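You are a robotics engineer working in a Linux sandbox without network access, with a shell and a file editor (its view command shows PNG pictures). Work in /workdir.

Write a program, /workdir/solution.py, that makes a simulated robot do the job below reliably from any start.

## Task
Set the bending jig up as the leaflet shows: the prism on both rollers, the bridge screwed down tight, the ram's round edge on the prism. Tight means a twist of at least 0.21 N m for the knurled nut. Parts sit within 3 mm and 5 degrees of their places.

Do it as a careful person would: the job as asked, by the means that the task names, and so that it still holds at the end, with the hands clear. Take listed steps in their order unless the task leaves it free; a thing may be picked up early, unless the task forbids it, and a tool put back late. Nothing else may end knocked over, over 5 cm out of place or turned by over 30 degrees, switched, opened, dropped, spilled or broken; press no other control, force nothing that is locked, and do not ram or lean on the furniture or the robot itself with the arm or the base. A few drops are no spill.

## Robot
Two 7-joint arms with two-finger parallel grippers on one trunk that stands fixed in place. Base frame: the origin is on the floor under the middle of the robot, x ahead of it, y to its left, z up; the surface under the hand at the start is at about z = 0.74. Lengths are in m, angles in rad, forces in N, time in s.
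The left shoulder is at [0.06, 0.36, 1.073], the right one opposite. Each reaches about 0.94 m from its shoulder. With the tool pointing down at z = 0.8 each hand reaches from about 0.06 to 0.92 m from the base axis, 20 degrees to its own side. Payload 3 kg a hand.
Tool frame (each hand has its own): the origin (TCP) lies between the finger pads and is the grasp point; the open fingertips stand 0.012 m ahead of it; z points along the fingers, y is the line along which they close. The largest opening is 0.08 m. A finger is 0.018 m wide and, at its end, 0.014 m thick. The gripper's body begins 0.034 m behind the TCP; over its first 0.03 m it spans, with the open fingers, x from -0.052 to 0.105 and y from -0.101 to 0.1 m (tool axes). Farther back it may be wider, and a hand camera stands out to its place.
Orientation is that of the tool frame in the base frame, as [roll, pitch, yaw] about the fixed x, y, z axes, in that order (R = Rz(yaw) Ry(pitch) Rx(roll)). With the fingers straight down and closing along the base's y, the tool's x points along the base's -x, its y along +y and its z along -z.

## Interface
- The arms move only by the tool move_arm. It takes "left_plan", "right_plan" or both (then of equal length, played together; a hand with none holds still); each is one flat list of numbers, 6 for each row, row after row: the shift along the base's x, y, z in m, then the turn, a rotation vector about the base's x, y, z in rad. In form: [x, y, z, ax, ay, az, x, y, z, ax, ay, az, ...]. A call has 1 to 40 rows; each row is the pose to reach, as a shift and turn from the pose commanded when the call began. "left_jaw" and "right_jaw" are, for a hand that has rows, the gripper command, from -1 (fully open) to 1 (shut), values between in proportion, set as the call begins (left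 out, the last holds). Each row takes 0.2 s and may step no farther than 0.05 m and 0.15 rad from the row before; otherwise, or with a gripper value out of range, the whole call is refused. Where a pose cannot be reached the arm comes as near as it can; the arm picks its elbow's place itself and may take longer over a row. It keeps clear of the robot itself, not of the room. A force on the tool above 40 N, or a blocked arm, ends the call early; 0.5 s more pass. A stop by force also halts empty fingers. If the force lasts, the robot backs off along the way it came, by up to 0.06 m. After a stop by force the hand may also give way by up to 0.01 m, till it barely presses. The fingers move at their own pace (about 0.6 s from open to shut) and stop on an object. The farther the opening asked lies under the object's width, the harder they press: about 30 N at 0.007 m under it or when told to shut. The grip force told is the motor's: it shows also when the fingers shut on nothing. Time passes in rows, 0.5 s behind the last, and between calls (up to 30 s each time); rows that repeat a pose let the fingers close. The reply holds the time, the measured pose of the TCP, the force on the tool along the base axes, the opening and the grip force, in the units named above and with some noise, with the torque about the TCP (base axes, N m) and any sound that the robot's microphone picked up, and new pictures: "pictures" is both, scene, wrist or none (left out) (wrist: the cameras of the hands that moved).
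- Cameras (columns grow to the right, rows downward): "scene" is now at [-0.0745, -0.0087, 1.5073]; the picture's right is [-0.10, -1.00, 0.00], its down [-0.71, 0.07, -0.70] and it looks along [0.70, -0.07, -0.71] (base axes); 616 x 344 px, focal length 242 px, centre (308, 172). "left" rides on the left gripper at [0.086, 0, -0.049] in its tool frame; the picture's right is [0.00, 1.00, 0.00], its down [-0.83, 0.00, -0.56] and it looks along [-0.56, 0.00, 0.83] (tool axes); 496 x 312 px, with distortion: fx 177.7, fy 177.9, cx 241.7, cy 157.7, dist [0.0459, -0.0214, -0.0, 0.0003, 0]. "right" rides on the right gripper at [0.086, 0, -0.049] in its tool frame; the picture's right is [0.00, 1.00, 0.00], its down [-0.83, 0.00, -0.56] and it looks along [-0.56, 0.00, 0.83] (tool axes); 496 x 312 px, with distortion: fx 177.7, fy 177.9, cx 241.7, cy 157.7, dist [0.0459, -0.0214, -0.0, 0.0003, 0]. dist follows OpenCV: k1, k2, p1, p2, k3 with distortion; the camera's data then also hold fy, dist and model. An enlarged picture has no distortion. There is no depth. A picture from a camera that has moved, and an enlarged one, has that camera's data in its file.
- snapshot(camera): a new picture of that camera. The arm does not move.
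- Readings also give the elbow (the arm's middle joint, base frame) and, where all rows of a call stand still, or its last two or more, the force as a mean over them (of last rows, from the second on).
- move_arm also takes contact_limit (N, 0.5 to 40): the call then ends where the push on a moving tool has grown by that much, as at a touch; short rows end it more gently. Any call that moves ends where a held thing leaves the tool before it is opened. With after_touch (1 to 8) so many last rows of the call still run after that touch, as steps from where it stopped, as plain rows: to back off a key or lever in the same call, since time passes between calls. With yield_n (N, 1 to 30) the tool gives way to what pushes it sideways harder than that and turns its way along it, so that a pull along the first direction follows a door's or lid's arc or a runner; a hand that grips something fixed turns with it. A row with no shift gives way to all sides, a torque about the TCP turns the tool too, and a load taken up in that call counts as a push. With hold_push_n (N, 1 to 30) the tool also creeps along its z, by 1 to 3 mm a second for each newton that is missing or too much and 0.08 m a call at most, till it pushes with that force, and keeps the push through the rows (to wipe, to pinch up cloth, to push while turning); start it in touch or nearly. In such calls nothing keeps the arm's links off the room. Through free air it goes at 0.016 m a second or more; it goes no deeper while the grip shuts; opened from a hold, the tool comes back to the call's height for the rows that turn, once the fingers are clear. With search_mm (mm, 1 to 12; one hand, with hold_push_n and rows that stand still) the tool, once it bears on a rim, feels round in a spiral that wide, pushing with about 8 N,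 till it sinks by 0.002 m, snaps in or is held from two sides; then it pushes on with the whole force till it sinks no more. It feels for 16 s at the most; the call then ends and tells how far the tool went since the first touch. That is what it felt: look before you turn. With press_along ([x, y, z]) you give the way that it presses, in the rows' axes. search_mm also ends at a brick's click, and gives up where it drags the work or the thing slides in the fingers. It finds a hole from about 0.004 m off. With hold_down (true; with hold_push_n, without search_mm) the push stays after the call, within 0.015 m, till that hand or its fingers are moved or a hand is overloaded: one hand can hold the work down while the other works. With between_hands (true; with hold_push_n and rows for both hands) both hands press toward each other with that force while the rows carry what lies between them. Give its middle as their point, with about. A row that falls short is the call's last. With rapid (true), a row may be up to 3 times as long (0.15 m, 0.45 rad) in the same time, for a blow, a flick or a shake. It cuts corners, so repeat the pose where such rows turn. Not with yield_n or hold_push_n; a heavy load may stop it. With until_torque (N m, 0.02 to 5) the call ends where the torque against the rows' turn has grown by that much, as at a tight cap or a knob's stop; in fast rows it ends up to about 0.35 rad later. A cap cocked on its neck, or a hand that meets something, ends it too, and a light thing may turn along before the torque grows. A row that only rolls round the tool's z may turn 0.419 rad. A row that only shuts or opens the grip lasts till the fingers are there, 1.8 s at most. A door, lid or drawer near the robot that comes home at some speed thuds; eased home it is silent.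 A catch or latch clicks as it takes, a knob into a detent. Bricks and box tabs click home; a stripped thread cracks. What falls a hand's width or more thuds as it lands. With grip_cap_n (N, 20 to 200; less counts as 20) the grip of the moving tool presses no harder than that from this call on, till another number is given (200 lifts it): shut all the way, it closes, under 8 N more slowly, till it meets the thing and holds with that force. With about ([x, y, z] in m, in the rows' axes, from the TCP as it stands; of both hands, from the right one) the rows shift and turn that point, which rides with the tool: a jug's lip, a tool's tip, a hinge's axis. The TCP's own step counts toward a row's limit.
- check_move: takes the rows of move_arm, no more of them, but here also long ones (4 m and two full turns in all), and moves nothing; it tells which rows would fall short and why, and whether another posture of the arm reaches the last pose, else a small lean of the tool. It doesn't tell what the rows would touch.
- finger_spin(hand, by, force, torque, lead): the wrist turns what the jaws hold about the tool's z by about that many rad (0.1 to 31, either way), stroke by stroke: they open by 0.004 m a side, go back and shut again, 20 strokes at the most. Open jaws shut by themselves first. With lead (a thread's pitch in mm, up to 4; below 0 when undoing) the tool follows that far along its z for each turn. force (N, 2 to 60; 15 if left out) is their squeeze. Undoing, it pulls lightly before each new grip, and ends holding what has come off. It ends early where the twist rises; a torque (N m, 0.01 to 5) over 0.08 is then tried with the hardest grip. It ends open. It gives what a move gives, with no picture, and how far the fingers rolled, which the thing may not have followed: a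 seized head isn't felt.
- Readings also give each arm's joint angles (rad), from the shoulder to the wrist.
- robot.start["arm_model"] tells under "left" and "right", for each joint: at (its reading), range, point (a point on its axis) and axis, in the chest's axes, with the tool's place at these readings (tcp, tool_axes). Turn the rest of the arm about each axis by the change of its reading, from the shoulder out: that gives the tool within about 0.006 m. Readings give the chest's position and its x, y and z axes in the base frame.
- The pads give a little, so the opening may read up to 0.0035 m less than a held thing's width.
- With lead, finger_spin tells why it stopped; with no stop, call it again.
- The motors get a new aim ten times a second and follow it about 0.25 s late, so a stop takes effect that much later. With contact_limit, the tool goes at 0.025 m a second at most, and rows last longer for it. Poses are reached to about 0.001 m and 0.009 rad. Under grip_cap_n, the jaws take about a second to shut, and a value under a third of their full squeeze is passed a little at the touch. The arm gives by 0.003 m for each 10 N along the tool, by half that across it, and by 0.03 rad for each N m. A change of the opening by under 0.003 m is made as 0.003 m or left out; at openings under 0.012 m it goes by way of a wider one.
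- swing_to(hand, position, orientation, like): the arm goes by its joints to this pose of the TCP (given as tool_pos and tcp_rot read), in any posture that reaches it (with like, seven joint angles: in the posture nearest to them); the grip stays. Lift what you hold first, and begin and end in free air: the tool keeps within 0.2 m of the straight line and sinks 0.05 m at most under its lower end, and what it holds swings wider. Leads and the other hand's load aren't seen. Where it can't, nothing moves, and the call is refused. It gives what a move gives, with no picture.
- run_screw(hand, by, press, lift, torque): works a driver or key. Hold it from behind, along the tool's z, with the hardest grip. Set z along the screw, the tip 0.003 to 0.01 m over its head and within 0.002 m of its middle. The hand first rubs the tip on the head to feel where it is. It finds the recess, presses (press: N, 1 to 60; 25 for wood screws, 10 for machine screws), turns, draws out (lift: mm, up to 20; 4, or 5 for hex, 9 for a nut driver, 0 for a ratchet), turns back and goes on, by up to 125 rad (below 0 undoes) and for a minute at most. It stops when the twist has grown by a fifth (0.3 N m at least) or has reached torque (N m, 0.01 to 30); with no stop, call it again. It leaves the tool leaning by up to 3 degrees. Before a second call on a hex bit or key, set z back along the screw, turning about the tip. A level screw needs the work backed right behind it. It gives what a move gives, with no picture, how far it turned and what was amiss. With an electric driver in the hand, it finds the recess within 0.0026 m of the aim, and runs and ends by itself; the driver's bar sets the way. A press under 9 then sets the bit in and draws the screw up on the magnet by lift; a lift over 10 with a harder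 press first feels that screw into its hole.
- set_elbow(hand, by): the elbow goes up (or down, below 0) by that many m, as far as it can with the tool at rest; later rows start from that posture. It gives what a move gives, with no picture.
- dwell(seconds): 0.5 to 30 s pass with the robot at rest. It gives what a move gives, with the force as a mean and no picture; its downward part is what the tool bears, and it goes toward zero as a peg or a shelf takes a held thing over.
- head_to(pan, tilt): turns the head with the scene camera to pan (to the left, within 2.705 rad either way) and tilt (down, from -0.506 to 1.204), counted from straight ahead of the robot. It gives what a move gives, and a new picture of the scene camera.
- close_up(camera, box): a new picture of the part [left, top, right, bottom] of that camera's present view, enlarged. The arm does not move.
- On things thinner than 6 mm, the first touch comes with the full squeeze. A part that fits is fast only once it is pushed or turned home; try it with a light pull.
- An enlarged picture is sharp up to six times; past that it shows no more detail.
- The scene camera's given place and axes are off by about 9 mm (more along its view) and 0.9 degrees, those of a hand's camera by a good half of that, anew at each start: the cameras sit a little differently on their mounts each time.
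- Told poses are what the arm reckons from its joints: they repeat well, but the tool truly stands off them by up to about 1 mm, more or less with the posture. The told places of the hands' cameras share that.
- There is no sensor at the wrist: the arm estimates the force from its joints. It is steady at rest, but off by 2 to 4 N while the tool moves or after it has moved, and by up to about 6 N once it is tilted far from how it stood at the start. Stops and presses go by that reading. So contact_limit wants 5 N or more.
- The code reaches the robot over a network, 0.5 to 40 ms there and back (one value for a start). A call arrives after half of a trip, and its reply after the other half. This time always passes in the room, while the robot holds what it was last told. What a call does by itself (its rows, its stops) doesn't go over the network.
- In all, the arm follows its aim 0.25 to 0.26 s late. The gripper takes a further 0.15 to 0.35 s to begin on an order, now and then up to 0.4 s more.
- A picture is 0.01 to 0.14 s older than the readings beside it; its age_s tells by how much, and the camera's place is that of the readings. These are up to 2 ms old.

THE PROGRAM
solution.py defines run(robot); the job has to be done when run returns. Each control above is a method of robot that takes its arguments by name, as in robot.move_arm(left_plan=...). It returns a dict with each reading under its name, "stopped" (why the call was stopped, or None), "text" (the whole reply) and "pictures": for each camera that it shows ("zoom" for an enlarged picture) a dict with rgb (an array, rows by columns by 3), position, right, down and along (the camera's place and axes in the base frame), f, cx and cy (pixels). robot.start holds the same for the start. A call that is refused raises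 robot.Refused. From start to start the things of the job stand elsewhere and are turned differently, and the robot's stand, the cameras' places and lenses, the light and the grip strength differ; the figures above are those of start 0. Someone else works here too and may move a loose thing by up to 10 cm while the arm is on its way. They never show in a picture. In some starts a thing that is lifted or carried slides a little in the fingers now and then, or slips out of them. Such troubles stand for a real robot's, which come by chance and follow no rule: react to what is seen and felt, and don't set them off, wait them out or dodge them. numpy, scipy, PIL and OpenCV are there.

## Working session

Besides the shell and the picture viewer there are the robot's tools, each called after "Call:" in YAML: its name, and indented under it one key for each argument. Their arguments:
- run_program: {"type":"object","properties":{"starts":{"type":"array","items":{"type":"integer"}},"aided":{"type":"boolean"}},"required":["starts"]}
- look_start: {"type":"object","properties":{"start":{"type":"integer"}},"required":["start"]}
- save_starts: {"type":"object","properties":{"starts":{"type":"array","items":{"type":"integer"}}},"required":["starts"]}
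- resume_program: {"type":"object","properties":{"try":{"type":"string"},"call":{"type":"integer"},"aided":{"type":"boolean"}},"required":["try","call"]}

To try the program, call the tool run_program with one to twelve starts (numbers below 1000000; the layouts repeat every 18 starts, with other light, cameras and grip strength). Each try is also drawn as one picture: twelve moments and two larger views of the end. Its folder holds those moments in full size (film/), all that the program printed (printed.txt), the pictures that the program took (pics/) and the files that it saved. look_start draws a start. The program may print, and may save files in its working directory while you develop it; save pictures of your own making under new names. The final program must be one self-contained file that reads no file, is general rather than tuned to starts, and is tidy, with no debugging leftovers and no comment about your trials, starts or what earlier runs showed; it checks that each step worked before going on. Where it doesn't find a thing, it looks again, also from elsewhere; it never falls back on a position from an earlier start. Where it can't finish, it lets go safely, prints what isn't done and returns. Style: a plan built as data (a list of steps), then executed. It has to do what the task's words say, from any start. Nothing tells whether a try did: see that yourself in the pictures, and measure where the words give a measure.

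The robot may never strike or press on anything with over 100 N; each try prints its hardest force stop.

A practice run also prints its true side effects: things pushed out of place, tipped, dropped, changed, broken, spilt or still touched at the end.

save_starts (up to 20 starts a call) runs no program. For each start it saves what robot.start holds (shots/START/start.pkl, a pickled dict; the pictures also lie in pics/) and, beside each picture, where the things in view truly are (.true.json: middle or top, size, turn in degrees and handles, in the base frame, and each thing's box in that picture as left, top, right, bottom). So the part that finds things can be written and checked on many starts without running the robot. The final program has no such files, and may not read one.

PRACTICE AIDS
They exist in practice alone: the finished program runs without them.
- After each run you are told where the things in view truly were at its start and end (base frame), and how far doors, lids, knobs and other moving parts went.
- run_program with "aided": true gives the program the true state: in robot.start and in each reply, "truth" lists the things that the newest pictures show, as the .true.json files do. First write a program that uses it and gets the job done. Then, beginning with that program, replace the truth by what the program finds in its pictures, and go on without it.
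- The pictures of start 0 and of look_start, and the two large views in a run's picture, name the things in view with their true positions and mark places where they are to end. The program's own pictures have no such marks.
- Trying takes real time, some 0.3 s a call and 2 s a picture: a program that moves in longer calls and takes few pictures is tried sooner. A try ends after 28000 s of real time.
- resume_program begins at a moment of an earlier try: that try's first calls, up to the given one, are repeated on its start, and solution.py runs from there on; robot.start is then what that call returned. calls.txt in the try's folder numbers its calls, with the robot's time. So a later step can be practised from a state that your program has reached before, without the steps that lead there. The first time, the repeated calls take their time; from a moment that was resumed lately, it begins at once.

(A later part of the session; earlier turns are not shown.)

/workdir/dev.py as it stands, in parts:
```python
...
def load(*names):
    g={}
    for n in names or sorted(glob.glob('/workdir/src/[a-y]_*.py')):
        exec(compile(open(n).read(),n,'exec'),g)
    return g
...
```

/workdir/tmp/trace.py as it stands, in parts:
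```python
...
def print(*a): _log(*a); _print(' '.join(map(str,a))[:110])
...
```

Call:
run_program:
  starts: [199,200,201,202,203,204,205,206,207,208,209,210]
  aided: false

```text
start 199: the program ran to its end; ended at 963 s after 503 calls; force stops 0; side effects: jig nut1 on the floor; picture: runs/056_start199/film.png
truly, at the start (base frame, m): support roller middle [0.655, 0.299, 0.761], turned -91.0 degrees; support roller middle [0.654, 0.238, 0.761], turned -91.0 degrees; concrete prism middle [0.817, -0.364, 0.76], turned 148.0 degrees; blue bridge middle [0.512, 0.127, 0.749], turned 4.0 degrees; loading ram middle [0.444, -0.13, 0.75], turned -117.0 degrees; knurled nut middle [0.49, 0.232, 0.747], turned 171.0 degrees; knurled nut middle [0.516, 0.337, 0.747], turned 3.0 degrees; parts board middle [0.69, 0.268, 0.75], turned -91.0 degrees; wooden holder middle [0.743, -0.25, 0.754], turned -90.0 degrees; bending jig base middle [0.708, 0.04, 0.81], turned -90.0 degrees
truly, at the end (base frame, m): concrete prism middle [0.708, 0.04, 0.805], turned -90.0 degrees; blue bridge middle [0.708, 0.04, 0.854], turned 90.0 degrees; loading ram middle [0.444, -0.13, 0.75], turned -117.0 degrees; knurled nut middle [0.756, 0.04, 0.87], turned 144.0 degrees; parts board middle [0.69, 0.268, 0.75], turned -91.0 degrees
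set a nut on the far post: the nut doesn't show in the left hand
set a nut on the near post: the left arm stopped on its way (stopped in row 12 (left hand): the held thing left the tool; the commanded pose is now the measured one)
set a nut on the near post: no nut is in sight
set a nut on the near post: no nut is in sight
set a nut on the near post: no nut is in sight
set a nut on the near post: no nut is in sight
set a nut on the near post: no nut is in sight
set a nut on the near post: no nut is in sight
set a nut on the near post: no nut is in sight
Not done: set a nut on the near post; screw the near nut tight; stand the ram on the prism; take the hands clear

start 200: the program ran to its end; ended at 559 s after 358 calls; force stops 0; side effects: none; picture: runs/056_start200/film.png
truly, at the start (base frame, m): support roller middle [0.585, 0.299, 0.761], turned -105.0 degrees; support roller middle [0.57, 0.24, 0.761], turned -105.0 degrees; concrete prism middle [0.431, -0.095, 0.76], turned 49.0 degrees; blue bridge middle [0.567, -0.286, 0.749], turned -65.0 degrees; loading ram middle [0.722, -0.158, 0.75], turned -151.0 degrees; knurled nut middle [0.652, 0.328, 0.752], turned 175.0 degrees; knurled nut middle [0.639, -0.097, 0.747], turned 94.0 degrees; parts board middle [0.611, 0.26, 0.75], turned -105.0 degrees; wooden holder middle [0.693, -0.25, 0.754], turned -90.0 degrees; bending jig base middle [0.658, 0.04, 0.81], turned -90.0 degrees; leaflet middle [0.853, 0.144, 0.873], turned -91.0 degrees
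truly, at the end (base frame, m): support roller middle [0.657, -0.01, 0.78], turned -90.0 degrees; support roller middle [0.658, 0.089, 0.78], turned -90.0 degrees; concrete prism middle [0.657, 0.04, 0.805], turned 90.0 degrees; blue bridge middle [0.657, 0.04, 0.854], turned -90.0 degrees; loading ram middle [0.657, 0.041, 0.863], turned 90.0 degrees; knurled nut middle [0.61, 0.04, 0.87], turned 55.0 degrees; knurled nut middle [0.706, 0.04, 0.87], turned 68.0 degrees; parts board middle [0.611, 0.26, 0.75], turned -105.0 degrees
The jig is set up.

start 201: the program ran to its end; ended at 1125 s after 524 calls; force stops 0; side effects: none; picture: runs/056_start201/film.png
truly, at the start (base frame, m): support roller middle [0.526, 0.283, 0.761], turned -102.0 degrees; support roller middle [0.514, 0.223, 0.761], turned -102.0 degrees; concrete prism middle [0.467, -0.214, 0.76], turned 149.0 degrees; blue bridge middle [0.787, -0.173, 0.749], turned 37.0 degrees; loading ram middle [0.488, -0.067, 0.75], turned -2.0 degrees; knurled nut middle [0.53, -0.002, 0.747], turned 13.0 degrees; knurled nut middle [0.59, 0.284, 0.755], turned 22.0 degrees; parts board middle [0.554, 0.246, 0.75], turned -102.0 degrees; wooden holder middle [0.693, -0.3, 0.754], turned -90.0 degrees; bending jig base middle [0.658, -0.01, 0.81], turned -90.0 degrees
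truly, at the end (base frame, m): support roller middle [0.658, 0.04, 0.78], turned -90.0 degrees; concrete prism middle [0.658, -0.009, 0.805], turned -90.0 degrees; blue bridge middle [0.658, -0.01, 0.854], turned 90.0 degrees; loading ram middle [0.658, -0.009, 0.863], turned 90.0 degrees; knurled nut middle [0.706, -0.01, 0.87], turned 5.0 degrees; knurled nut middle [0.61, -0.01, 0.87], turned -3.0 degrees; parts board middle [0.528, 0.219, 0.75], turned -111.0 degrees; wooden holder middle [0.693, -0.3, 0.754], turned -90.0 degrees
lay the right roller in its saddle: the roller didn't come up (stopped in row 8 (left hand): the held thing left the tool; the commanded pose is now the measured one)
set a nut on the far post: the left arm stopped on its way (stopped in row 7 (left hand): the held thing left the tool; the commanded pose is now the measured one)
set a nut on the near post: the nut can't be taken where it lies
set a nut on the near post: the nut didn't come up (stopped in row 5 (left hand): the held thing left the tool; the commanded pose is now the measured one)
The jig is set up.

start 202: the program ran to its end; ended at 637 s after 394 calls; force stops 0; side effects: none; picture: runs/056_start202/film.png
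truly, at the start (base frame, m): support roller middle [0.532, 0.209, 0.761], turned -113.0 degrees; support roller middle [0.508, 0.152, 0.761], turned -113.0 degrees; concrete prism middle [0.475, -0.028, 0.76], turned -47.0 degrees; blue bridge middle [0.595, -0.322, 0.749], turned -158.0 degrees; loading ram middle [0.793, -0.027, 0.75], turned 101.0 degrees; knurled nut middle [0.712, 0.206, 0.747], turned -151.0 degrees; knurled nut middle [0.772, 0.101, 0.747], turned -149.0 degrees; parts board middle [0.552, 0.167, 0.75], turned -113.0 degrees; wooden holder middle [0.693, -0.35, 0.754], turned -90.0 degrees; bending jig base middle [0.658, -0.06, 0.81], turned -90.0 degrees
truly, at the end (base frame, m): support roller middle [0.657, -0.11, 0.78], turned -90.0 degrees; support roller middle [0.657, -0.01, 0.78], turned -91.0 degrees; concrete prism middle [0.657, -0.06, 0.805], turned -90.0 degrees; blue bridge middle [0.657, -0.06, 0.854], turned -90.0 degrees; loading ram middle [0.657, -0.06, 0.863], turned 90.0 degrees; knurled nut middle [0.705, -0.061, 0.87], turned 170.0 degrees; knurled nut middle [0.609, -0.06, 0.87], turned 154.0 degrees; wooden holder middle [0.693, -0.35, 0.754], turned -90.0 degrees
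The jig is set up.

start 203: the program ran to its end; ended at 816 s after 505 calls; force stops 0; side effects: none; picture: runs/056_start203/film.png
truly, at the start (base frame, m): support roller middle [0.774, 0.224, 0.761], turned -94.0 degrees; support roller middle [0.769, 0.163, 0.761], turned -94.0 degrees; concrete prism middle [0.623, -0.276, 0.76], turned -85.0 degrees; blue bridge middle [0.878, -0.119, 0.749], turned 8.0 degrees; loading ram middle [0.59, -0.121, 0.75], turned -36.0 degrees; knurled nut middle [0.654, 0.012, 0.747], turned 81.0 degrees; knurled nut middle [0.606, 0.184, 0.747], turned 161.0 degrees; parts board middle [0.807, 0.191, 0.75], turned -94.0 degrees; bending jig base middle [0.758, -0.01, 0.81], turned -90.0 degrees; wooden holder middle [0.793, -0.3, 0.754], turned -90.0 degrees
truly, at the end (base frame, m): support roller middle [0.758, -0.061, 0.78], turned -90.0 degrees; support roller middle [0.759, 0.04, 0.78], turned -90.0 degrees; concrete prism middle [0.758, -0.011, 0.805], turned -90.0 degrees; blue bridge middle [0.758, -0.01, 0.854], turned -90.0 degrees; loading ram middle [0.759, -0.01, 0.863], turned 90.0 degrees; knurled nut middle [0.71, -0.01, 0.87], turned -7.0 degrees; knurled nut middle [0.806, -0.01, 0.87], turned 118.0 degrees
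The jig is set up.

start 204: the program ran to its end; ended at 646 s after 370 calls; force stops 0; side effects: none; picture: runs/056_start204/film.png
truly, at the start (base frame, m): support roller middle [0.725, 0.157, 0.761], turned -87.0 degrees; support roller middle [0.728, 0.095, 0.761], turned -87.0 degrees; concrete prism middle [0.623, -0.101, 0.76], turned -78.0 degrees; blue bridge middle [0.548, -0.275, 0.749], turned -138.0 degrees; loading ram middle [0.812, -0.296, 0.75], turned 126.0 degrees; knurled nut middle [0.845, 0.143, 0.75], turned -76.0 degrees; knurled nut middle [0.632, 0.077, 0.747], turned 93.0 degrees; parts board middle [0.761, 0.128, 0.75], turned -87.0 degrees; bending jig base middle [0.758, -0.11, 0.81], turned -90.0 degrees; wooden holder middle [0.793, -0.4, 0.754], turned -90.0 degrees
truly, at the end (base frame, m): support roller middle [0.757, -0.06, 0.78], turned -90.0 degrees; support roller middle [0.758, -0.16, 0.78], turned -90.0 degrees; concrete prism middle [0.758, -0.111, 0.805], turned -90.0 degrees; blue bridge middle [0.757, -0.11, 0.854], turned -90.0 degrees; loading ram middle [0.758, -0.11, 0.863], turned 90.0 degrees; knurled nut middle [0.709, -0.11, 0.87], turned -108.0 degrees; knurled nut middle [0.805, -0.11, 0.87], turned 54.0 degrees
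The jig is set up.

start 205: the program ran to its end; ended at 649 s after 410 calls; force stops 0; side effects: none; picture: runs/056_start205/film.png
truly, at the start (base frame, m): support roller middle [0.676, 0.234, 0.761], turned -81.0 degrees; support roller middle [0.686, 0.174, 0.761], turned -81.0 degrees; concrete prism middle [0.625, -0.239, 0.76], turned -38.0 degrees; blue bridge middle [0.461, -0.289, 0.749], turned 37.0 degrees; loading ram middle [0.768, -0.218, 0.75], turned 62.0 degrees; knurled nut middle [0.431, 0.034, 0.747], turned 140.0 degrees; knurled nut middle [0.661, 0.092, 0.747], turned -124.0 degrees; wooden holder middle [0.693, -0.35, 0.754], turned -90.0 degrees; parts board middle [0.716, 0.21, 0.75], turned -81.0 degrees; bending jig base middle [0.658, -0.06, 0.81], turned -90.0 degrees
truly, at the end (base frame, m): support roller middle [0.657, -0.11, 0.78], turned -90.0 degrees; concrete prism middle [0.657, -0.06, 0.805], turned 90.0 degrees; blue bridge middle [0.658, -0.06, 0.854], turned 90.0 degrees; loading ram middle [0.658, -0.06, 0.863], turned -90.0 degrees; knurled nut middle [0.706, -0.06, 0.87], turned 96.0 degrees; knurled nut middle [0.61, -0.06, 0.87], turned -137.0 degrees; wooden holder middle [0.693, -0.35, 0.754], turned -90.0 degrees
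The jig is set up.

start 206: the program ran to its end; ended at 599 s after 396 calls; force stops 0; side effects: none; picture: runs/056_start206/film.png
truly, at the start (base frame, m): support roller middle [0.689, 0.294, 0.761], turned -89.0 degrees; support roller middle [0.69, 0.233, 0.761], turned -89.0 degrees; concrete prism middle [0.599, -0.202, 0.76], turned 32.0 degrees; blue bridge middle [0.781, -0.147, 0.749], turned 57.0 degrees; loading ram middle [0.569, -0.064, 0.75], turned 59.0 degrees; knurled nut middle [0.533, 0.306, 0.747], turned 119.0 degrees; knurled nut middle [0.851, 0.27, 0.747], turned -29.0 degrees; wooden holder middle [0.743, -0.25, 0.754], turned -90.0 degrees; bending jig base middle [0.708, 0.04, 0.81], turned -90.0 degrees; parts board middle [0.725, 0.264, 0.75], turned -89.0 degrees
truly, at the end (base frame, m): concrete prism middle [0.708, 0.039, 0.805], turned 90.0 degrees; blue bridge middle [0.708, 0.04, 0.854], turned 90.0 degrees; loading ram middle [0.708, 0.04, 0.863], turned -90.0 degrees; knurled nut middle [0.756, 0.04, 0.87], turned 61.0 degrees; knurled nut middle [0.66, 0.04, 0.87], turned -87.0 degrees
The jig is set up.

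start 207: the program ran to its end; ended at 606 s after 385 calls; force stops 0; side effects: none; picture: runs/056_start207/film.png
truly, at the start (base frame, m): support roller middle [0.7, 0.343, 0.761], turned -90.0 degrees; support roller middle [0.7, 0.282, 0.761], turned -90.0 degrees; concrete prism middle [0.629, -0.151, 0.76], turned 98.0 degrees; blue bridge middle [0.804, -0.114, 0.749], turned -96.0 degrees; loading ram middle [0.529, -0.093, 0.75], turned -45.0 degrees; knurled nut middle [0.587, 0.162, 0.747], turned 35.0 degrees; knurled nut middle [0.609, 0.412, 0.747], turned -28.0 degrees; wooden holder middle [0.743, -0.2, 0.754], turned -90.0 degrees; parts board middle [0.735, 0.312, 0.75], turned -90.0 degrees; bending jig base middle [0.708, 0.09, 0.81], turned -90.0 degrees
truly, at the end (base frame, m): support roller middle [0.708, 0.04, 0.78], turned -90.0 degrees; support roller middle [0.709, 0.14, 0.78], turned -90.0 degrees; concrete prism middle [0.709, 0.09, 0.805], turned 90.0 degrees; blue bridge middle [0.708, 0.091, 0.854], turned -90.0 degrees; loading ram middle [0.708, 0.091, 0.863], turned 90.0 degrees; knurled nut middle [0.66, 0.09, 0.87], turned -1.0 degrees; knurled nut middle [0.756, 0.09, 0.87], turned -62.0 degrees
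The jig is set up.

start 208: the program ran to its end; ended at 590 s after 375 calls; force stops 0; side effects: none; picture: runs/056_start208/film.png
truly, at the start (base frame, m): support roller middle [0.645, 0.287, 0.761], turned -103.0 degrees; support roller middle [0.632, 0.227, 0.761], turned -103.0 degrees; concrete prism middle [0.498, -0.177, 0.76], turned 72.0 degrees; blue bridge middle [0.633, -0.182, 0.749], turned 80.0 degrees; loading ram middle [0.668, -0.413, 0.75], turned 95.0 degrees; knurled nut middle [0.462, 0.264, 0.747], turned -79.0 degrees; knurled nut middle [0.712, 0.119, 0.747], turned -12.0 degrees; wooden holder middle [0.693, -0.3, 0.754], turned -90.0 degrees; parts board middle [0.673, 0.249, 0.75], turned -103.0 degrees; bending jig base middle [0.658, -0.01, 0.81], turned -90.0 degrees
truly, at the end (base frame, m): support roller middle [0.658, -0.06, 0.78], turned -90.0 degrees; support roller middle [0.658, 0.04, 0.78], turned -90.0 degrees; concrete prism middle [0.658, -0.011, 0.805], turned 90.0 degrees; blue bridge middle [0.658, -0.01, 0.854], turned 90.0 degrees; loading ram middle [0.658, -0.009, 0.863], turned 90.0 degrees; knurled nut middle [0.706, -0.01, 0.87], turned -120.0 degrees; knurled nut middle [0.61, -0.01, 0.87], turned 6.0 degrees; wooden holder middle [0.693, -0.3, 0.754], turned -90.0 degrees; parts board middle [0.673, 0.249, 0.75], turned -103.0 degrees
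The jig is set up.

start 209: the program ran to its end; ended at 934 s after 516 calls; force stops 0; side effects: none; picture: runs/056_start209/film.png
truly, at the start (base frame, m): support roller middle [0.689, 0.335, 0.761], turned -104.0 degrees; support roller middle [0.674, 0.275, 0.761], turned -104.0 degrees; concrete prism middle [0.792, 0.023, 0.76], turned 111.0 degrees; blue bridge middle [0.716, -0.121, 0.749], turned -76.0 degrees; loading ram middle [0.597, -0.335, 0.75], turned -39.0 degrees; knurled nut middle [0.537, 0.05, 0.747], turned 152.0 degrees; knurled nut middle [0.544, 0.228, 0.747], turned 129.0 degrees; wooden holder middle [0.693, -0.25, 0.754], turned -90.0 degrees; parts board middle [0.715, 0.296, 0.75], turned -104.0 degrees; bending jig base middle [0.658, 0.04, 0.81], turned -90.0 degrees
truly, at the end (base frame, m): support roller middle [0.658, -0.01, 0.78], turned -90.0 degrees; support roller middle [0.658, 0.089, 0.78], turned -90.0 degrees; concrete prism middle [0.658, 0.04, 0.805], turned 90.0 degrees; blue bridge middle [0.658, 0.04, 0.854], turned -90.0 degrees; loading ram middle [0.658, 0.041, 0.863], turned 90.0 degrees; knurled nut middle [0.61, 0.04, 0.87], turned -15.0 degrees; knurled nut middle [0.706, 0.04, 0.87], turned 87.0 degrees
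bring the parts within reach: the prism doesn't show in the left hand
set the bridge on the posts: the bridge didn't come up (stopped in row 6 (right hand): the held thing left the tool; the commanded pose is now the measured one)
set a nut on the near post: the left arm stopped on its way (stopped in row 6 (left hand): the held thing left the tool; the commanded pose is now the measured one)
set a nut on the near post: the left arm stopped on its way (stopped in row 19 (left hand): the held thing left the tool; the commanded pose is now the measured one)
stand the ram on the prism: the right arm stopped on its way (stopped in row 19 (right hand): the held thing left the tool; the commanded pose is now the measured one)
The jig is set up.

start 210: the program ran to its end; ended at 799 s after 471 calls; force stops 0; side effects: none; picture: runs/056_start210/film.png
truly, at the start (base frame, m): support roller middle [0.581, 0.282, 0.761], turned -100.0 degrees; support roller middle [0.57, 0.221, 0.761], turned -100.0 degrees; concrete prism middle [0.532, -0.251, 0.76], turned 116.0 degrees; blue bridge middle [0.694, -0.14, 0.749], turned -122.0 degrees; loading ram middle [0.93, -0.233, 0.75], turned 86.0 degrees; knurled nut middle [0.671, 0.407, 0.747], turned 116.0 degrees; knurled nut middle [0.666, 0.316, 0.749], turned 47.0 degrees; parts board middle [0.61, 0.246, 0.75], turned -100.0 degrees; wooden holder middle [0.743, -0.25, 0.754], turned -90.0 degrees; bending jig base middle [0.708, 0.04, 0.81], turned -90.0 degrees
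truly, at the end (base frame, m): support roller middle [0.708, -0.01, 0.78], turned -90.0 degrees; support roller middle [0.708, 0.089, 0.78], turned -90.0 degrees; concrete prism middle [0.708, 0.039, 0.805], turned -90.0 degrees; blue bridge middle [0.708, 0.04, 0.854], turned -90.0 degrees; loading ram middle [0.708, 0.04, 0.863], turned 90.0 degrees; knurled nut middle [0.756, 0.04, 0.87], turned 58.0 degrees; knurled nut middle [0.66, 0.04, 0.87], turned 18.0 degrees; parts board middle [0.609, 0.245, 0.75], turned -100.0 degrees
set a nut on the near post: the left arm stopped on its way (stopped in row 5 (left hand): the held thing left the tool; the commanded pose is now the measured one)
stand the ram on the prism: the ram didn't come up (stopped in row 7 (right hand): the held thing left the tool; the commanded pose is now the measured one)
stand the ram on the prism: the ram didn't come up (stopped in row 7 (right hand): the held thing left the tool; the commanded pose is now the measured one)
The jig is set up.
```

View /workdir/runs/056_start199/film.png

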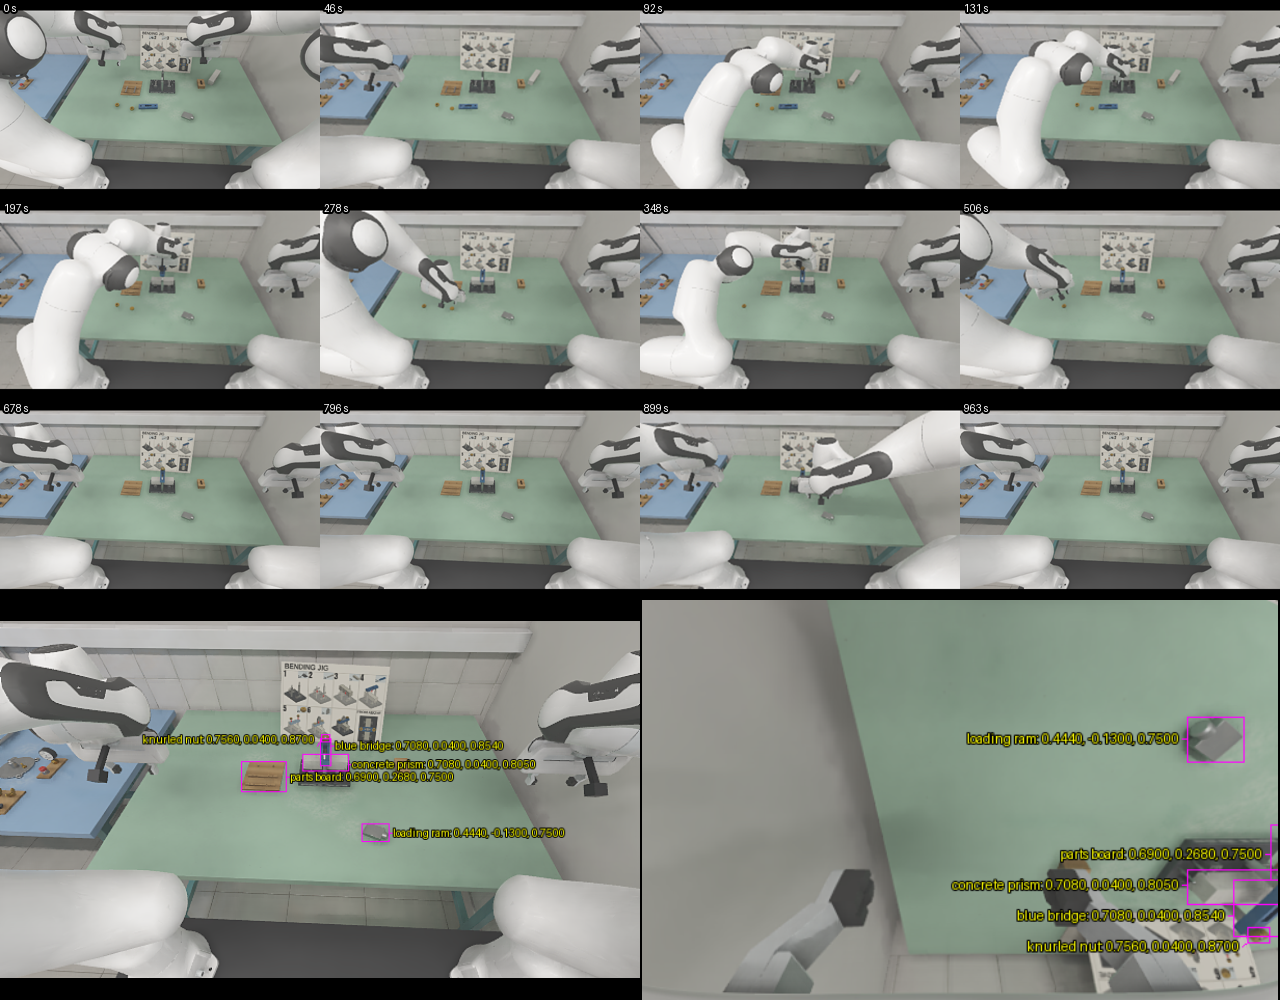

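```bash
cd /workdir; cp solution.py tmp/solution056.py; rm -rf tmp/src056; cp -r src tmp/src056; ls runs/056_start199 | head; grep -n 'left the tool' runs/056_start199/calls.txt | head; wc -l runs/056_start199/calls.txt; sed -n 1,5p runs/056_start199/calls.txt | cut -c1-300
```

```text
calls.txt
film
film.png
pics
printed.txt
solution.py
503 runs/056_start199/calls.txt
1 2.4 s move_arm
2 5.5 s move_arm
3 5.5 s close_up
4 10.9 s move_arm
5 10.9 s snapshot
```

```bash
cd /workdir; awk '$2>470 && $2<560' runs/056_start199/calls.txt | tr '\n' ';'; echo; ls runs/056_start199/film; ls runs/056_start199/pics | tail -80 | tr '\n' ' '
```

```text
272 470.5 s move_arm;273 473.0 s move_arm;274 474.1 s move_arm;275 474.9 s move_arm;276 476.6 s move_arm;277 476.6 s close_up;278 477.4 s move_arm;279 478.5 s move_arm;280 479.6 s move_arm;281 481.9 s move_arm;282 482.9 s move_arm;283 483.6 s move_arm;284 485.9 s move_arm;285 485.9 s snapshot;286 485.9 s close_up;287 490.9 s move_arm;288 490.9 s snapshot;289 494.1 s close_up;290 502.7 s move_arm;291 502.7 s snapshot;292 505.8 s close_up;293 520.8 s move_arm;294 520.8 s snapshot;295 524.7 s close_up;296 534.0 s move_arm;297 537.3 s move_arm;298 537.3 s close_up;299 538.5 s move_arm;300 540.1 s move_arm;301 542.2 s move_arm;302 542.3 s close_up;303 545.5 s move_arm;304 546.4 s move_arm;305 551.5 s move_arm;306 554.2 s move_arm;307 554.9 s move_arm;308 556.0 s set_elbow;309 557.5 s swing_to;310 557.5 s close_up;311 558.8 s close_up;
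00_0s.png
01_46s.png
02_92s.png
03_131s.png
04_197s.png
05_278s.png
06_348s.png
07_506s.png
08_678s.png
09_796s.png
10_899s.png
11_963s.png
467_zoom.json 467_zoom.png 468_scene.json 468_scene.png 470_left.json 470_left.png 472_left.json 472_left.png 474_left.json 474_left.png 476_left.json 476_left.png 478_left.json 478_left.png 481_right.json 481_right.png 483_right.json 483_right.png 485_right.json 485_right.png 487_right.json 487_right.png 490_right.json 490_right.png 492_zoom.json 492_zoom.png 493_zoom.json 493_zoom.png 494_zoom.json 494_zoom.png 495_scene.json 495_scene.png 497_left.json 497_left.png 499_left.json 499_left.png 501_left.json 501_left.png 503_left.json 503_left.png 505_left.json 505_left.png 511_right.json 511_right.png 513_right.json 513_right.png 515_right.json 515_right.png 517_right.json 517_right.png 520_right.json 520_right.png 522_zoom.json 522_zoom.png 523_zoom.json 523_zoom.png 524_zoom.json 524_zoom.png 525_scene.json 525_scene.png 527_left.json 527_left.png 529_left.json 529_left.png 531_left.json 531_left.png 533_left.json 533_left.png 535_left.json 535_left.png 538_right.json 538_right.png 540_right.json 540_right.png 542_right.json 542_right.png 544_right.json 544_right.png 546_right.json 546_right.png 
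```

```bash
cd /workdir; cat src/d_arm.py
```

```text
# ---------------------------------------------------------------- the arm's links

UPRIGHT = np.array([0, 0, 0.4, 0, 0, 0, 0])  # the elbow is highest where the upper arm isn't rolled
ELBOW_ROOM = 0.5  # how far to its side an elbow may swing, as the cameras don't show what stands there


class Chain:
    """An arm's joints, from the model that the robot tells."""

    def __init__(self, start, hand):
        model = start["arm_model"][hand]
        chest = frame(start["chest position"], np.transpose(start["chest axes"]))
        self.at = np.array(model["at"], float)
        self.low, self.high = np.transpose(model["range"])
        self.axes = unit(np.array(model["axis"], float)) @ chest[:3, :3].T
        self.points = apply(chest, model["point"])
        self.tool = chest @ frame(model["tcp"], Rotation.from_matrix(np.transpose(model["tool_axes"])).as_matrix())
        self.shoulder = self.points[1]
        elbow, wrist, flange = self.points[3], self.points[5], apply(self.tool, -0.207 * Z)
        self.side = 1 if hand == "left" else -1
        back, inward = self.axes[4] * np.sign(self.axes[4] @ (elbow - wrist)), -self.side * self.axes[5]
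        balls = [(3, elbow, 0.085), (5, flange, 0.055), (5, wrist, 0.055), (5, apply(self.tool, -0.24 * Z), 0.05)]
        balls += [(4, wrist + s * back, 0.065) for s in (0.17, 0.24, 0.31)]
        balls += [(4, wrist + s * back + k * inward, 0.052) for s in (0, 0.08) for k in (-0.02, 0.045, 0.09)]
        self.links, self.centres, self.radii = (np.array(v) for v in zip(*balls))
        self.sideways = max(0.7, (self.side * self.centres[:, 1] + self.radii).max() + 0.04)

    def moves(self, q):
        """How each link has moved from the model's posture."""
        moves, T = [], np.eye(4)
        for axis, point, angle in zip(self.axes, self.points, q - self.at):
            R = rot(axis * angle)
            T = T @ frame(point - R @ point, R)
            moves.append(T)
        return np.array(moves)

    def pose(self, q):
        return self.moves(q)[-1] @ self.tool

    def balls(self, q):
        moves = self.moves(q)[self.links]
        return np.einsum("nij,nj->ni", moves[:, :3, :3], self.centres) + moves[:, :3, 3]

    def slack(self, q):
        return np.minimum(q - self.low, self.high - q)

    def solve(self, q, goal, rounds=12, ease=0.0):
        """The joints nearest to q for a pose of the tool, or None; `ease` draws them off their stops, elbow up."""
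        q = np.array(q, float)
        for i in range(rounds):
            moves = self.moves(q)
            T = moves[-1] @ self.tool
            error = np.r_[goal[:3, 3] - T[:3, 3], 0.3 * cv2.Rodrigues(goal[:3, :3] @ T[:3, :3].T)[0].ravel()]
            easing = ease > 0 and i < rounds - 8
            if np.linalg.norm(error) < 2e-4 and not easing:
                return q
            axes = np.einsum("nij,nj->ni", moves[:, :3, :3], self.axes)
            points = np.einsum("nij,nj->ni", moves[:, :3, :3], self.points) + moves[:, :3, 3]
            J = np.hstack([np.cross(axes, T[:3, 3] - points), 0.3 * axes]).T
            drift = ease * easing * (np.exp(2 * (self.low - q)) - np.exp(2 * (q - self.high)) - UPRIGHT * q)
            for _ in range(2):
                step = drift + J.T @ np.linalg.solve(J @ J.T + 1e-4 * np.eye(6), error - J @ drift)
                stuck = (self.slack(q) < 1e-6) & (self.slack(q + step) < 0)
                if not stuck.any():
                    break
                J[:, stuck] = 0
            q = np.clip(q + step / max(1, np.abs(step).max() / 0.4), self.low, self.high)
        return None

    def follow(self, q, poses):
        """The joints along a row of poses, or None where the arm can't keep to it."""
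        path = []
        for pose in poses:
            last, q = q, self.solve(q, pose)
            if q is None or np.abs(q - last).max() > 0.6:
                return None
            path.append(q)
        return path

    def eased(self, q, pose):
        """Joints with the elbow up and far from their stops, or None, and their pose: the given one, in free air."""
        pose = raised(pose, max(pose[2, 3], LEVEL + 0.22))
        return self.solve(np.r_[q[0] + q[2], 0, 0, q[3:]], pose, rounds=60, ease=0.5), pose

    def span(self, poses):
        """How far from the shoulder the wrist has to be, at the least."""
        way = poses[..., :3, 3] - self.shoulder
        along = (way * poses[..., :3, 2]).sum(axis=-1)
        return np.hypot(along - 0.207, np.linalg.norm(np.cross(way, poses[..., :3, 2]), axis=-1) - 0.088)


# ---------------------------------------------------------------- keeping clear

class Room:
    """The table's top and the things that are known on it."""

    def __init__(self):
        self.area, self.things, self.jig = RANGE, [], None
        self.balks = []  # poses of the tool that something unknown has kept it from

    def loose(self, kind):
        return [t for t in self.things if t.kind == kind and t.seat is None]

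    def besides(self, thing):
        return [t for t in self.things if t is not thing]

    def taken(self, thing, skip=None):
        """Whether another of its kind is already known to lie there."""
        return any(t.kind == thing.kind and np.linalg.norm(t.middle - thing.middle) < 0.015 for t in self.besides(skip))

    def strayed(self, part):
        """Whether it's a loose roller in or right by the jig, where colours hardly tell the two apart."""
        if part.kind != "roller" or part.seat is not None:
            return False
        return (np.abs(apply(inv(self.jig.pose), part.middle)[:2]) < (0.125, 0.095)).all()

    def seated(self, kind):
        return [t for t in self.things if t.kind == kind and t.seat is not None]

    def swap(self, thing, new):
        self.things[self.things.index(thing)] = new
        return new

    def clearance(self, tool, parts, skip=(), most=0.02):
        """How near the parts that ride with the tool come to the table and the things."""
        for part in parts:
            pose = tool @ part.pose
            tips, (low, high) = apply(pose, part.shape.vertices), part.shape.bounds
            most = min(most, tips[:, 2].min() - LEVEL)
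            for thing in self.things:
                T, berth = inv(pose) @ thing.pose, 0.005 * (thing.kind == "leaflet")
                hull, reach = apply(T, thing.shape.hull), most + berth
                if thing in skip or (hull.min(axis=0) > high + reach).any() or (hull.max(axis=0) < low - reach).any():
                    continue
                points = apply(T, thing.shape.skin)
                points = points[((points > low - reach) & (points < high + reach)).all(axis=1)]
                if len(points):
                    most = min(most, part.shape.distance(points).min() - berth, thing.distance(tips).min() - berth)
                if most < 0:
                    return most
        return most

    def unblocked(self, poses, parts, skip, way, margin):
        """The numbers of those of many poses of the tool from which a quick, rough test lets it move some way."""
        points = np.vstack([apply(thing.pose, thing.shape.skin[::5]) for thing in self.besides(skip)])
        points = points[np.linalg.norm(points - skip.middle, axis=1) < 0.22]
        points, free = points - np.linspace(0, 1, 7)[np.arange(len(points)) % 7, None] * way, np.arange(len(poses))
        for k, part in itertools.product(range(30), parts):
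            local = (points[k::30] - poses[free, None, :3, 3]) @ poses[free, :3, :3]
            near = ((local > part.shape.bounds[0] - margin) & (local < part.shape.bounds[1] + margin)).all(axis=2)
            near[near] = part.shape.distance(local[near]) < margin
            free = free[~near.any(axis=1)]
        return free

    def admits(self, chain, q):
        """Whether the arm's links keep off the table, the things, the room's side and the other hand at rest."""
        centres, radii = chain.balls(q), chain.radii + 0.01
        out, up = chain.side * centres[:, 1], centres[:, 2] - LEVEL
        if (up < radii).any() or (out + radii > chain.sideways).any() or (out - radii < -0.36).any():
            return False
        if out[0] > ELBOW_ROOM:
            return False
        return all((thing.distance(centres) > radii).all() for thing in self.things)

    def follow(self, chain, q, poses):
        """The joints at the end of a row of poses, or None where the arm can't keep to it with room to spare."""
        path = chain.follow(q, poses)
        fine = path and all(chain.slack(p).min() > 0.03 and p[3] > 0.62 and self.admits(chain, p) for p in path)
        return path[-1] if fine else None


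def glide(A, B, extra_turns):
    """Poses from A to B that turn about the vertical the short way round, and by some full turns more."""
    (yaw, lean), (yaw_b, lean_b) = yaw_and_lean(A), yaw_and_lean(B)
    by = (yaw_b - yaw + np.pi) % (2 * np.pi) - np.pi + 2 * np.pi * extra_turns
    n = int(max(apart(A, B)[0] / 0.04, np.hypot(by, 1.2 * np.linalg.norm(lean_b - lean)) / 0.125)) + 1
    return [tool_pose(A[:3, 3] + s * (B[:3, 3] - A[:3, 3]), yaw + s * by, lean + s * (lean_b - lean))
            for s in np.arange(1, n + 1) / n]


def route(room, chain, q, start, goal, parts):
    """A way up, across and down that keeps clear, with the joints at its end; None if there is none."""
    def clear(poses, margin):
        return all(room.clearance(T, parts, most=margin) >= margin for T in poses)

    def high(poses):
        return all(apply(T @ p.pose, p.shape.vertices)[:, 2].min() > LEVEL + 0.05 for T in poses for p in parts)

    lower, upper = sorted((start[2, 3], goal[2, 3]))
    levels = [z for z in LEVEL + np.array([0.1, 0.15, 0.2, 0.25, 0.31]) if z > lower + 0.01]
    for z in sorted(levels + [lower, upper], key=lambda z: (z < upper, abs(z - upper))):
        A, B = raised(start, z), raised(goal, z)
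        up, descent = (line(start, A) if z != start[2, 3] else []), (line(B, goal, 0.02) if z != goal[2, 3] else [])
        if not (high([A, B]) and clear([A, B], 0.01)):
            continue
        if not clear(descent, 0.002):
            return None
        top = room.follow(chain, q, up) if up else q
        if top is None:
            continue
        for inward in (0, 0.12):
            for turns in sorted((0, -1, 1), key=lambda k: len(glide(A, B, k)))[:2]:
                across = glide(A, B, turns)
                bulge = inward * np.sin(np.linspace(0, np.pi, len(across) + 1)[1:])
                across = [shift(-b) @ T for b, T in zip(bulge, across)]
                across = [T for P, Q in zip([A] + across, across) for T in line(P, Q, 0.048)]
                end = room.follow(chain, top, across + descent)
                if end is not None and high(across) and clear(across, 0.01):
                    return up + across + descent, end
    return None


# ---------------------------------------------------------------- driving an arm

class Trouble(Exception):
    """A step didn't come out as meant."""


class Arm:
    def __init__(self, robot, hand, room):
        self.robot, self.hand, self.room = robot, hand, room
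        self.chain, self.camera = Chain(robot.start, hand), Camera(robot, hand)
        self.side = self.chain.side
        self.body = Thing("hand", body_shape(self.side), np.eye(4))
        self.rest = tool_pose((0.42, 0.5 * self.side, LEVEL + 0.28))
        self.home = self.chain.eased(self.chain.at, self.rest)
        self.bias, self.jig, self.load, self.width = np.zeros(3), None, None, 0.0
        self.blanks = []  # close views of the empty jig
        self.note(robot.start)
        self.aim = self.reading

    def note(self, reply):
        told = {key[len(self.hand) + 1:]: value for key, value in reply.items() if key.startswith(self.hand)}
        self.reading = frame(told["tool_pos"], Rotation.from_euler("xyz", told["tcp_rot"]).as_matrix())
        self.q, self.gap, self.stop = np.array(told["joint angles"]), told["finger_gap"], reply["stopped"]
        self.force, self.torque = np.array(told["wrist_force"]), np.array(told["torque"])

    @property
    def pose(self):
        return frame(self.bias) @ self.reading

    @property
    def wanted(self):
        return frame(self.bias) @ self.aim

    @property
    def holds(self):
        return self.gap > self.width - 0.006

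    def parts(self, gap, load=None):
        """What rides with the tool, in its frame."""
        return [self.body, Thing("fingers", finger_shape(round(gap, 4)), np.eye(4))] + [load] * (load is not None)

    def move(self, poses, gap=None, **options):
        """Plays the poses as rows; tells whether the last one was reached."""
        poses = [frame(-self.bias) @ T for T in poses]
        if gap is not None:
            options[self.hand + "_jaw"] = float(np.clip(1 - gap / 0.04, -1, 1))
        if apart(self.aim, poses[0])[0] > 0.045 or apart(self.aim, poses[0])[1] > 0.14:
            poses = line(self.aim, poses[0])[:-1] + poses
        for i in range(0, len(poses), 40):
            start, some = self.aim, poses[i:i + 40]
            rows = np.array([np.r_[T[:3, 3] - start[:3, 3], rotvec(T[:3, :3] @ start[:3, :3].T)] for T in some])
            for last, row in zip(rows[:, 3:], rows[1:, 3:]):
                if last @ row < -4:
                    row -= 2 * np.pi * unit(row)
            self.note(self.robot.move_arm(**{self.hand + "_plan": np.ravel(rows).tolist()}, **options))
            self.aim = some[-1]
            if self.stop and "on the row's line" in self.stop:
                way = unit(self.aim[:3, 3] - start[:3, 3])
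                self.aim = frame(way * (way @ (self.reading - self.aim)[:3, 3])) @ self.aim
            distance, angle = apart(self.aim, self.reading)
            if distance > 0.0025 or angle > 0.025 or (self.stop and "measured one" in self.stop):
                self.aim = self.reading
            if self.stop or distance > 0.006 or angle > 0.06:
                return False
        return True

    def go(self, goal, step=0.02, seen=None, **options):
        """Goes straight to the goal; told where the tool was seen to be, it makes up for that too."""
        goal = goal if seen is None else goal @ inv(seen) @ self.wanted
        return self.move(line(self.wanted, goal, step), **options)

    def jaws(self, gap):
        """Opens or shuts the fingers, and waits for them."""
        self.move([self.wanted], gap)

    def travel(self, goal, gap=None):
        """Goes up, across and down to the goal, with what the hand holds."""
        for posture in (None, self.chain.eased(self.q, self.pose), self.home):
            if posture:
                self.relax(*posture)
                self.jaws(gap)
            way = route(self.room, self.chain, self.q, self.pose, goal, self.parts(max(self.gap, gap or 0), self.load))
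            if way:
                if not self.move(way[0] + [goal], gap):
                    raise Trouble(f"the {self.hand} arm stopped on its way ({self.stop})")
                return
        raise Trouble(f"the {self.hand} arm has no clear way")

    def relax(self, q, pose):
        """Lifts the tool into free air, and swings the arm to an easier posture."""
        if self.move(line(self.pose, raised(self.pose, pose[2, 3])), contact_limit=15) and q is not None:
            angles = Rotation.from_matrix(pose[:3, :3]).as_euler("xyz")
            with contextlib.suppress(self.robot.Refused):
                self.note(self.robot.set_elbow(hand=self.hand, by=0.3))
            with contextlib.suppress(self.robot.Refused):
                self.note(self.robot.swing_to(hand=self.hand, position=pose[:3, 3].tolist(),
                                              orientation=angles.tolist(), like=q.tolist()))
            self.aim = self.reading

    def park(self):
        if apart(self.pose, self.rest)[0] > 0.02:
            self.travel(self.rest)
            if abs(self.q[2]) > 0.6:
                self.relax(*self.home)

    def look(self, points=None):
        """A picture of the hand's camera, which also tells the tool's place more truly than the readings do."""
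        view = self.camera.take(points, self.pose @ CAMERA)
        tool = view.told @ inv(CAMERA)
        view.hand = [Thing("fingers", shape, tool) for shape in (finger_shape(round(self.gap, 4)), PALM)]
        self.bias += (0.5 if self.bias.any() else 1) * (tool[:3, 3] - self.pose[:3, 3])
        view.tool, view.closer = tool, self.look
        return view
```

```bash
cd /workdir; ls runs/056_start199/pics | awk -F_ '$1>283 && $1<315' | grep png | tr '\n' ' '; cat mont.py | head -30; python3 - <<'E'
import json,glob
for n in (285,288,289,291,292,294,295,298,302):
    for f in glob.glob(f'/workdir/runs/056_start199/pics/{n}_*.json'):
        d=json.load(open(f)); print(f[-14:],{k:d[k] for k in d if k in('position','along')})
E
```

```text
291_zoom.png 299_zoom.png 307_zoom.png import sys
from PIL import Image
def mont(files, out, cols=2, scale=1):
    ims=[Image.open(f).convert('RGB') if isinstance(f,str) else Image.fromarray(f) for f in files]
    if scale!=1: ims=[i.resize((int(i.width*scale),int(i.height*scale)),Image.LANCZOS) for i in ims]
    w=max(i.width for i in ims); h=max(i.height for i in ims)
    rows=(len(ims)+cols-1)//cols
    M=Image.new('RGB',(w*cols,h*rows))
    for k,i in enumerate(ims): M.paste(i,((k%cols)*w,(k//cols)*h))
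    M.save(out)
if __name__=='__main__':
    mont(sys.argv[4:], sys.argv[1], int(sys.argv[2]), float(sys.argv[3]))
/291_zoom.json {'position': [0.7398, -0.0423, 0.9273], 'along': [0.1084, 0.5476, -0.8297]}
```

```bash
cd /workdir; for r in 036 037 038 039 040 041 042 043 044 045 052 056; do n=$(ls -d runs/${r}_* 2>/dev/null | wc -l); echo "run $r: $n"; for f in $(grep -l "Not done" runs/${r}_*/printed.txt 2>/dev/null); do echo "   $f"; grep -v '^ ' $f | grep ':' | cut -c1-150 | uniq | head -5 | sed 's/^/       /'; done; done 2>&1 | head -90
```

```text
run 036: 1
run 037: 1
run 038: 1
run 039: 1
run 040: 1
run 041: 1
run 042: 1
run 043: 8
   runs/043_start0/printed.txt
       lay the left roller in its saddle: the roller can't be taken where it lies
       lay the left roller in its saddle: no roller is in sight
       Not done: lay the left roller in its saddle; take the hands clear
   runs/043_start10/printed.txt
       lay the left roller in its saddle: no roller is in sight
       lay the left roller in its saddle: the roller can't be taken where it lies
       lay the left roller in its saddle: no roller is in sight
       lay the left roller in its saddle: the roller isn't where it was
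       lay the left roller in its saddle: the roller can't be taken where it lies
   runs/043_start2/printed.txt
       lay the left roller in its saddle: the roller isn't where it was
       lay the left roller in its saddle: no roller is in sight
       lay the left roller in its saddle: the right arm stopped on its way (stopped in row 9 (right hand): the arm wa
       lay the left roller in its saddle: the right arm stopped on its way (stopped in row 3 (right hand): the arm wa
       let go and take the hands clear: the right arm stopped on its way (stopped in row 4 (right hand): the arm was 
   runs/043_start3/printed.txt
       lay the left roller in its saddle: no roller is in sight
       Not done: lay the left roller in its saddle; take the hands clear
   runs/043_start4/printed.txt
       lay the right roller in its saddle: the roller doesn't come to rest over its seat
       lay the right roller in its saddle: the roller doesn't go in
       Not done: lay the right roller in its saddle; lay the left roller in its saddle; take the hands clear
   runs/043_start6/printed.txt
       lay the left roller in its saddle: no roller is in sight
       Not done: lay the left roller in its saddle; take the hands clear
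   runs/043_start9/printed.txt
       lay the right roller in its saddle: the roller doesn't sit right
       lay the left roller in its saddle: the roller isn't where it was
       Not done: lay the left roller in its saddle; take the hands clear
run 044: 12
run 045: 12
   runs/045_start177/printed.txt
       set a nut on the near post: the nut can't be taken where it lies
       Not done: set a nut on the near post; screw the near nut tight; stand the ram on the prism; take the hands cle
run 052: 12
   runs/052_start187/printed.txt
       bring the parts within reach: the ram didn't come up (stopped in row 7 (right hand): the held thing left the t
       lay the right roller in its saddle: the left arm stopped on its way (stopped in row 10 (left hand): the held t
       lay the left roller in its saddle: the roller isn't where it was
       lay the left roller in its saddle: no roller is in sight
       lay the left roller in its saddle: the roller isn't where it was
   runs/052_start191/printed.txt
       lay the left roller in its saddle: the roller didn't come up (stopped in row 6 (left hand): the held thing lef
       lay the left roller in its saddle: the roller isn't where it was
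       lay the left roller in its saddle: no roller is in sight
       Not done: lay the left roller in its saddle; lay the prism on the rollers; set the bridge on the posts; set a 
run 056: 12
   runs/056_start199/printed.txt
       set a nut on the far post: the nut doesn't show in the left hand
       set a nut on the near post: the left arm stopped on its way (stopped in row 12 (left hand): the held thing left the tool; the commanded pose is now th
       set a nut on the near post: no nut is in sight
       Not done: set a nut on the near post; screw the near nut tight; stand the ram on the prism; take the hands clear
```

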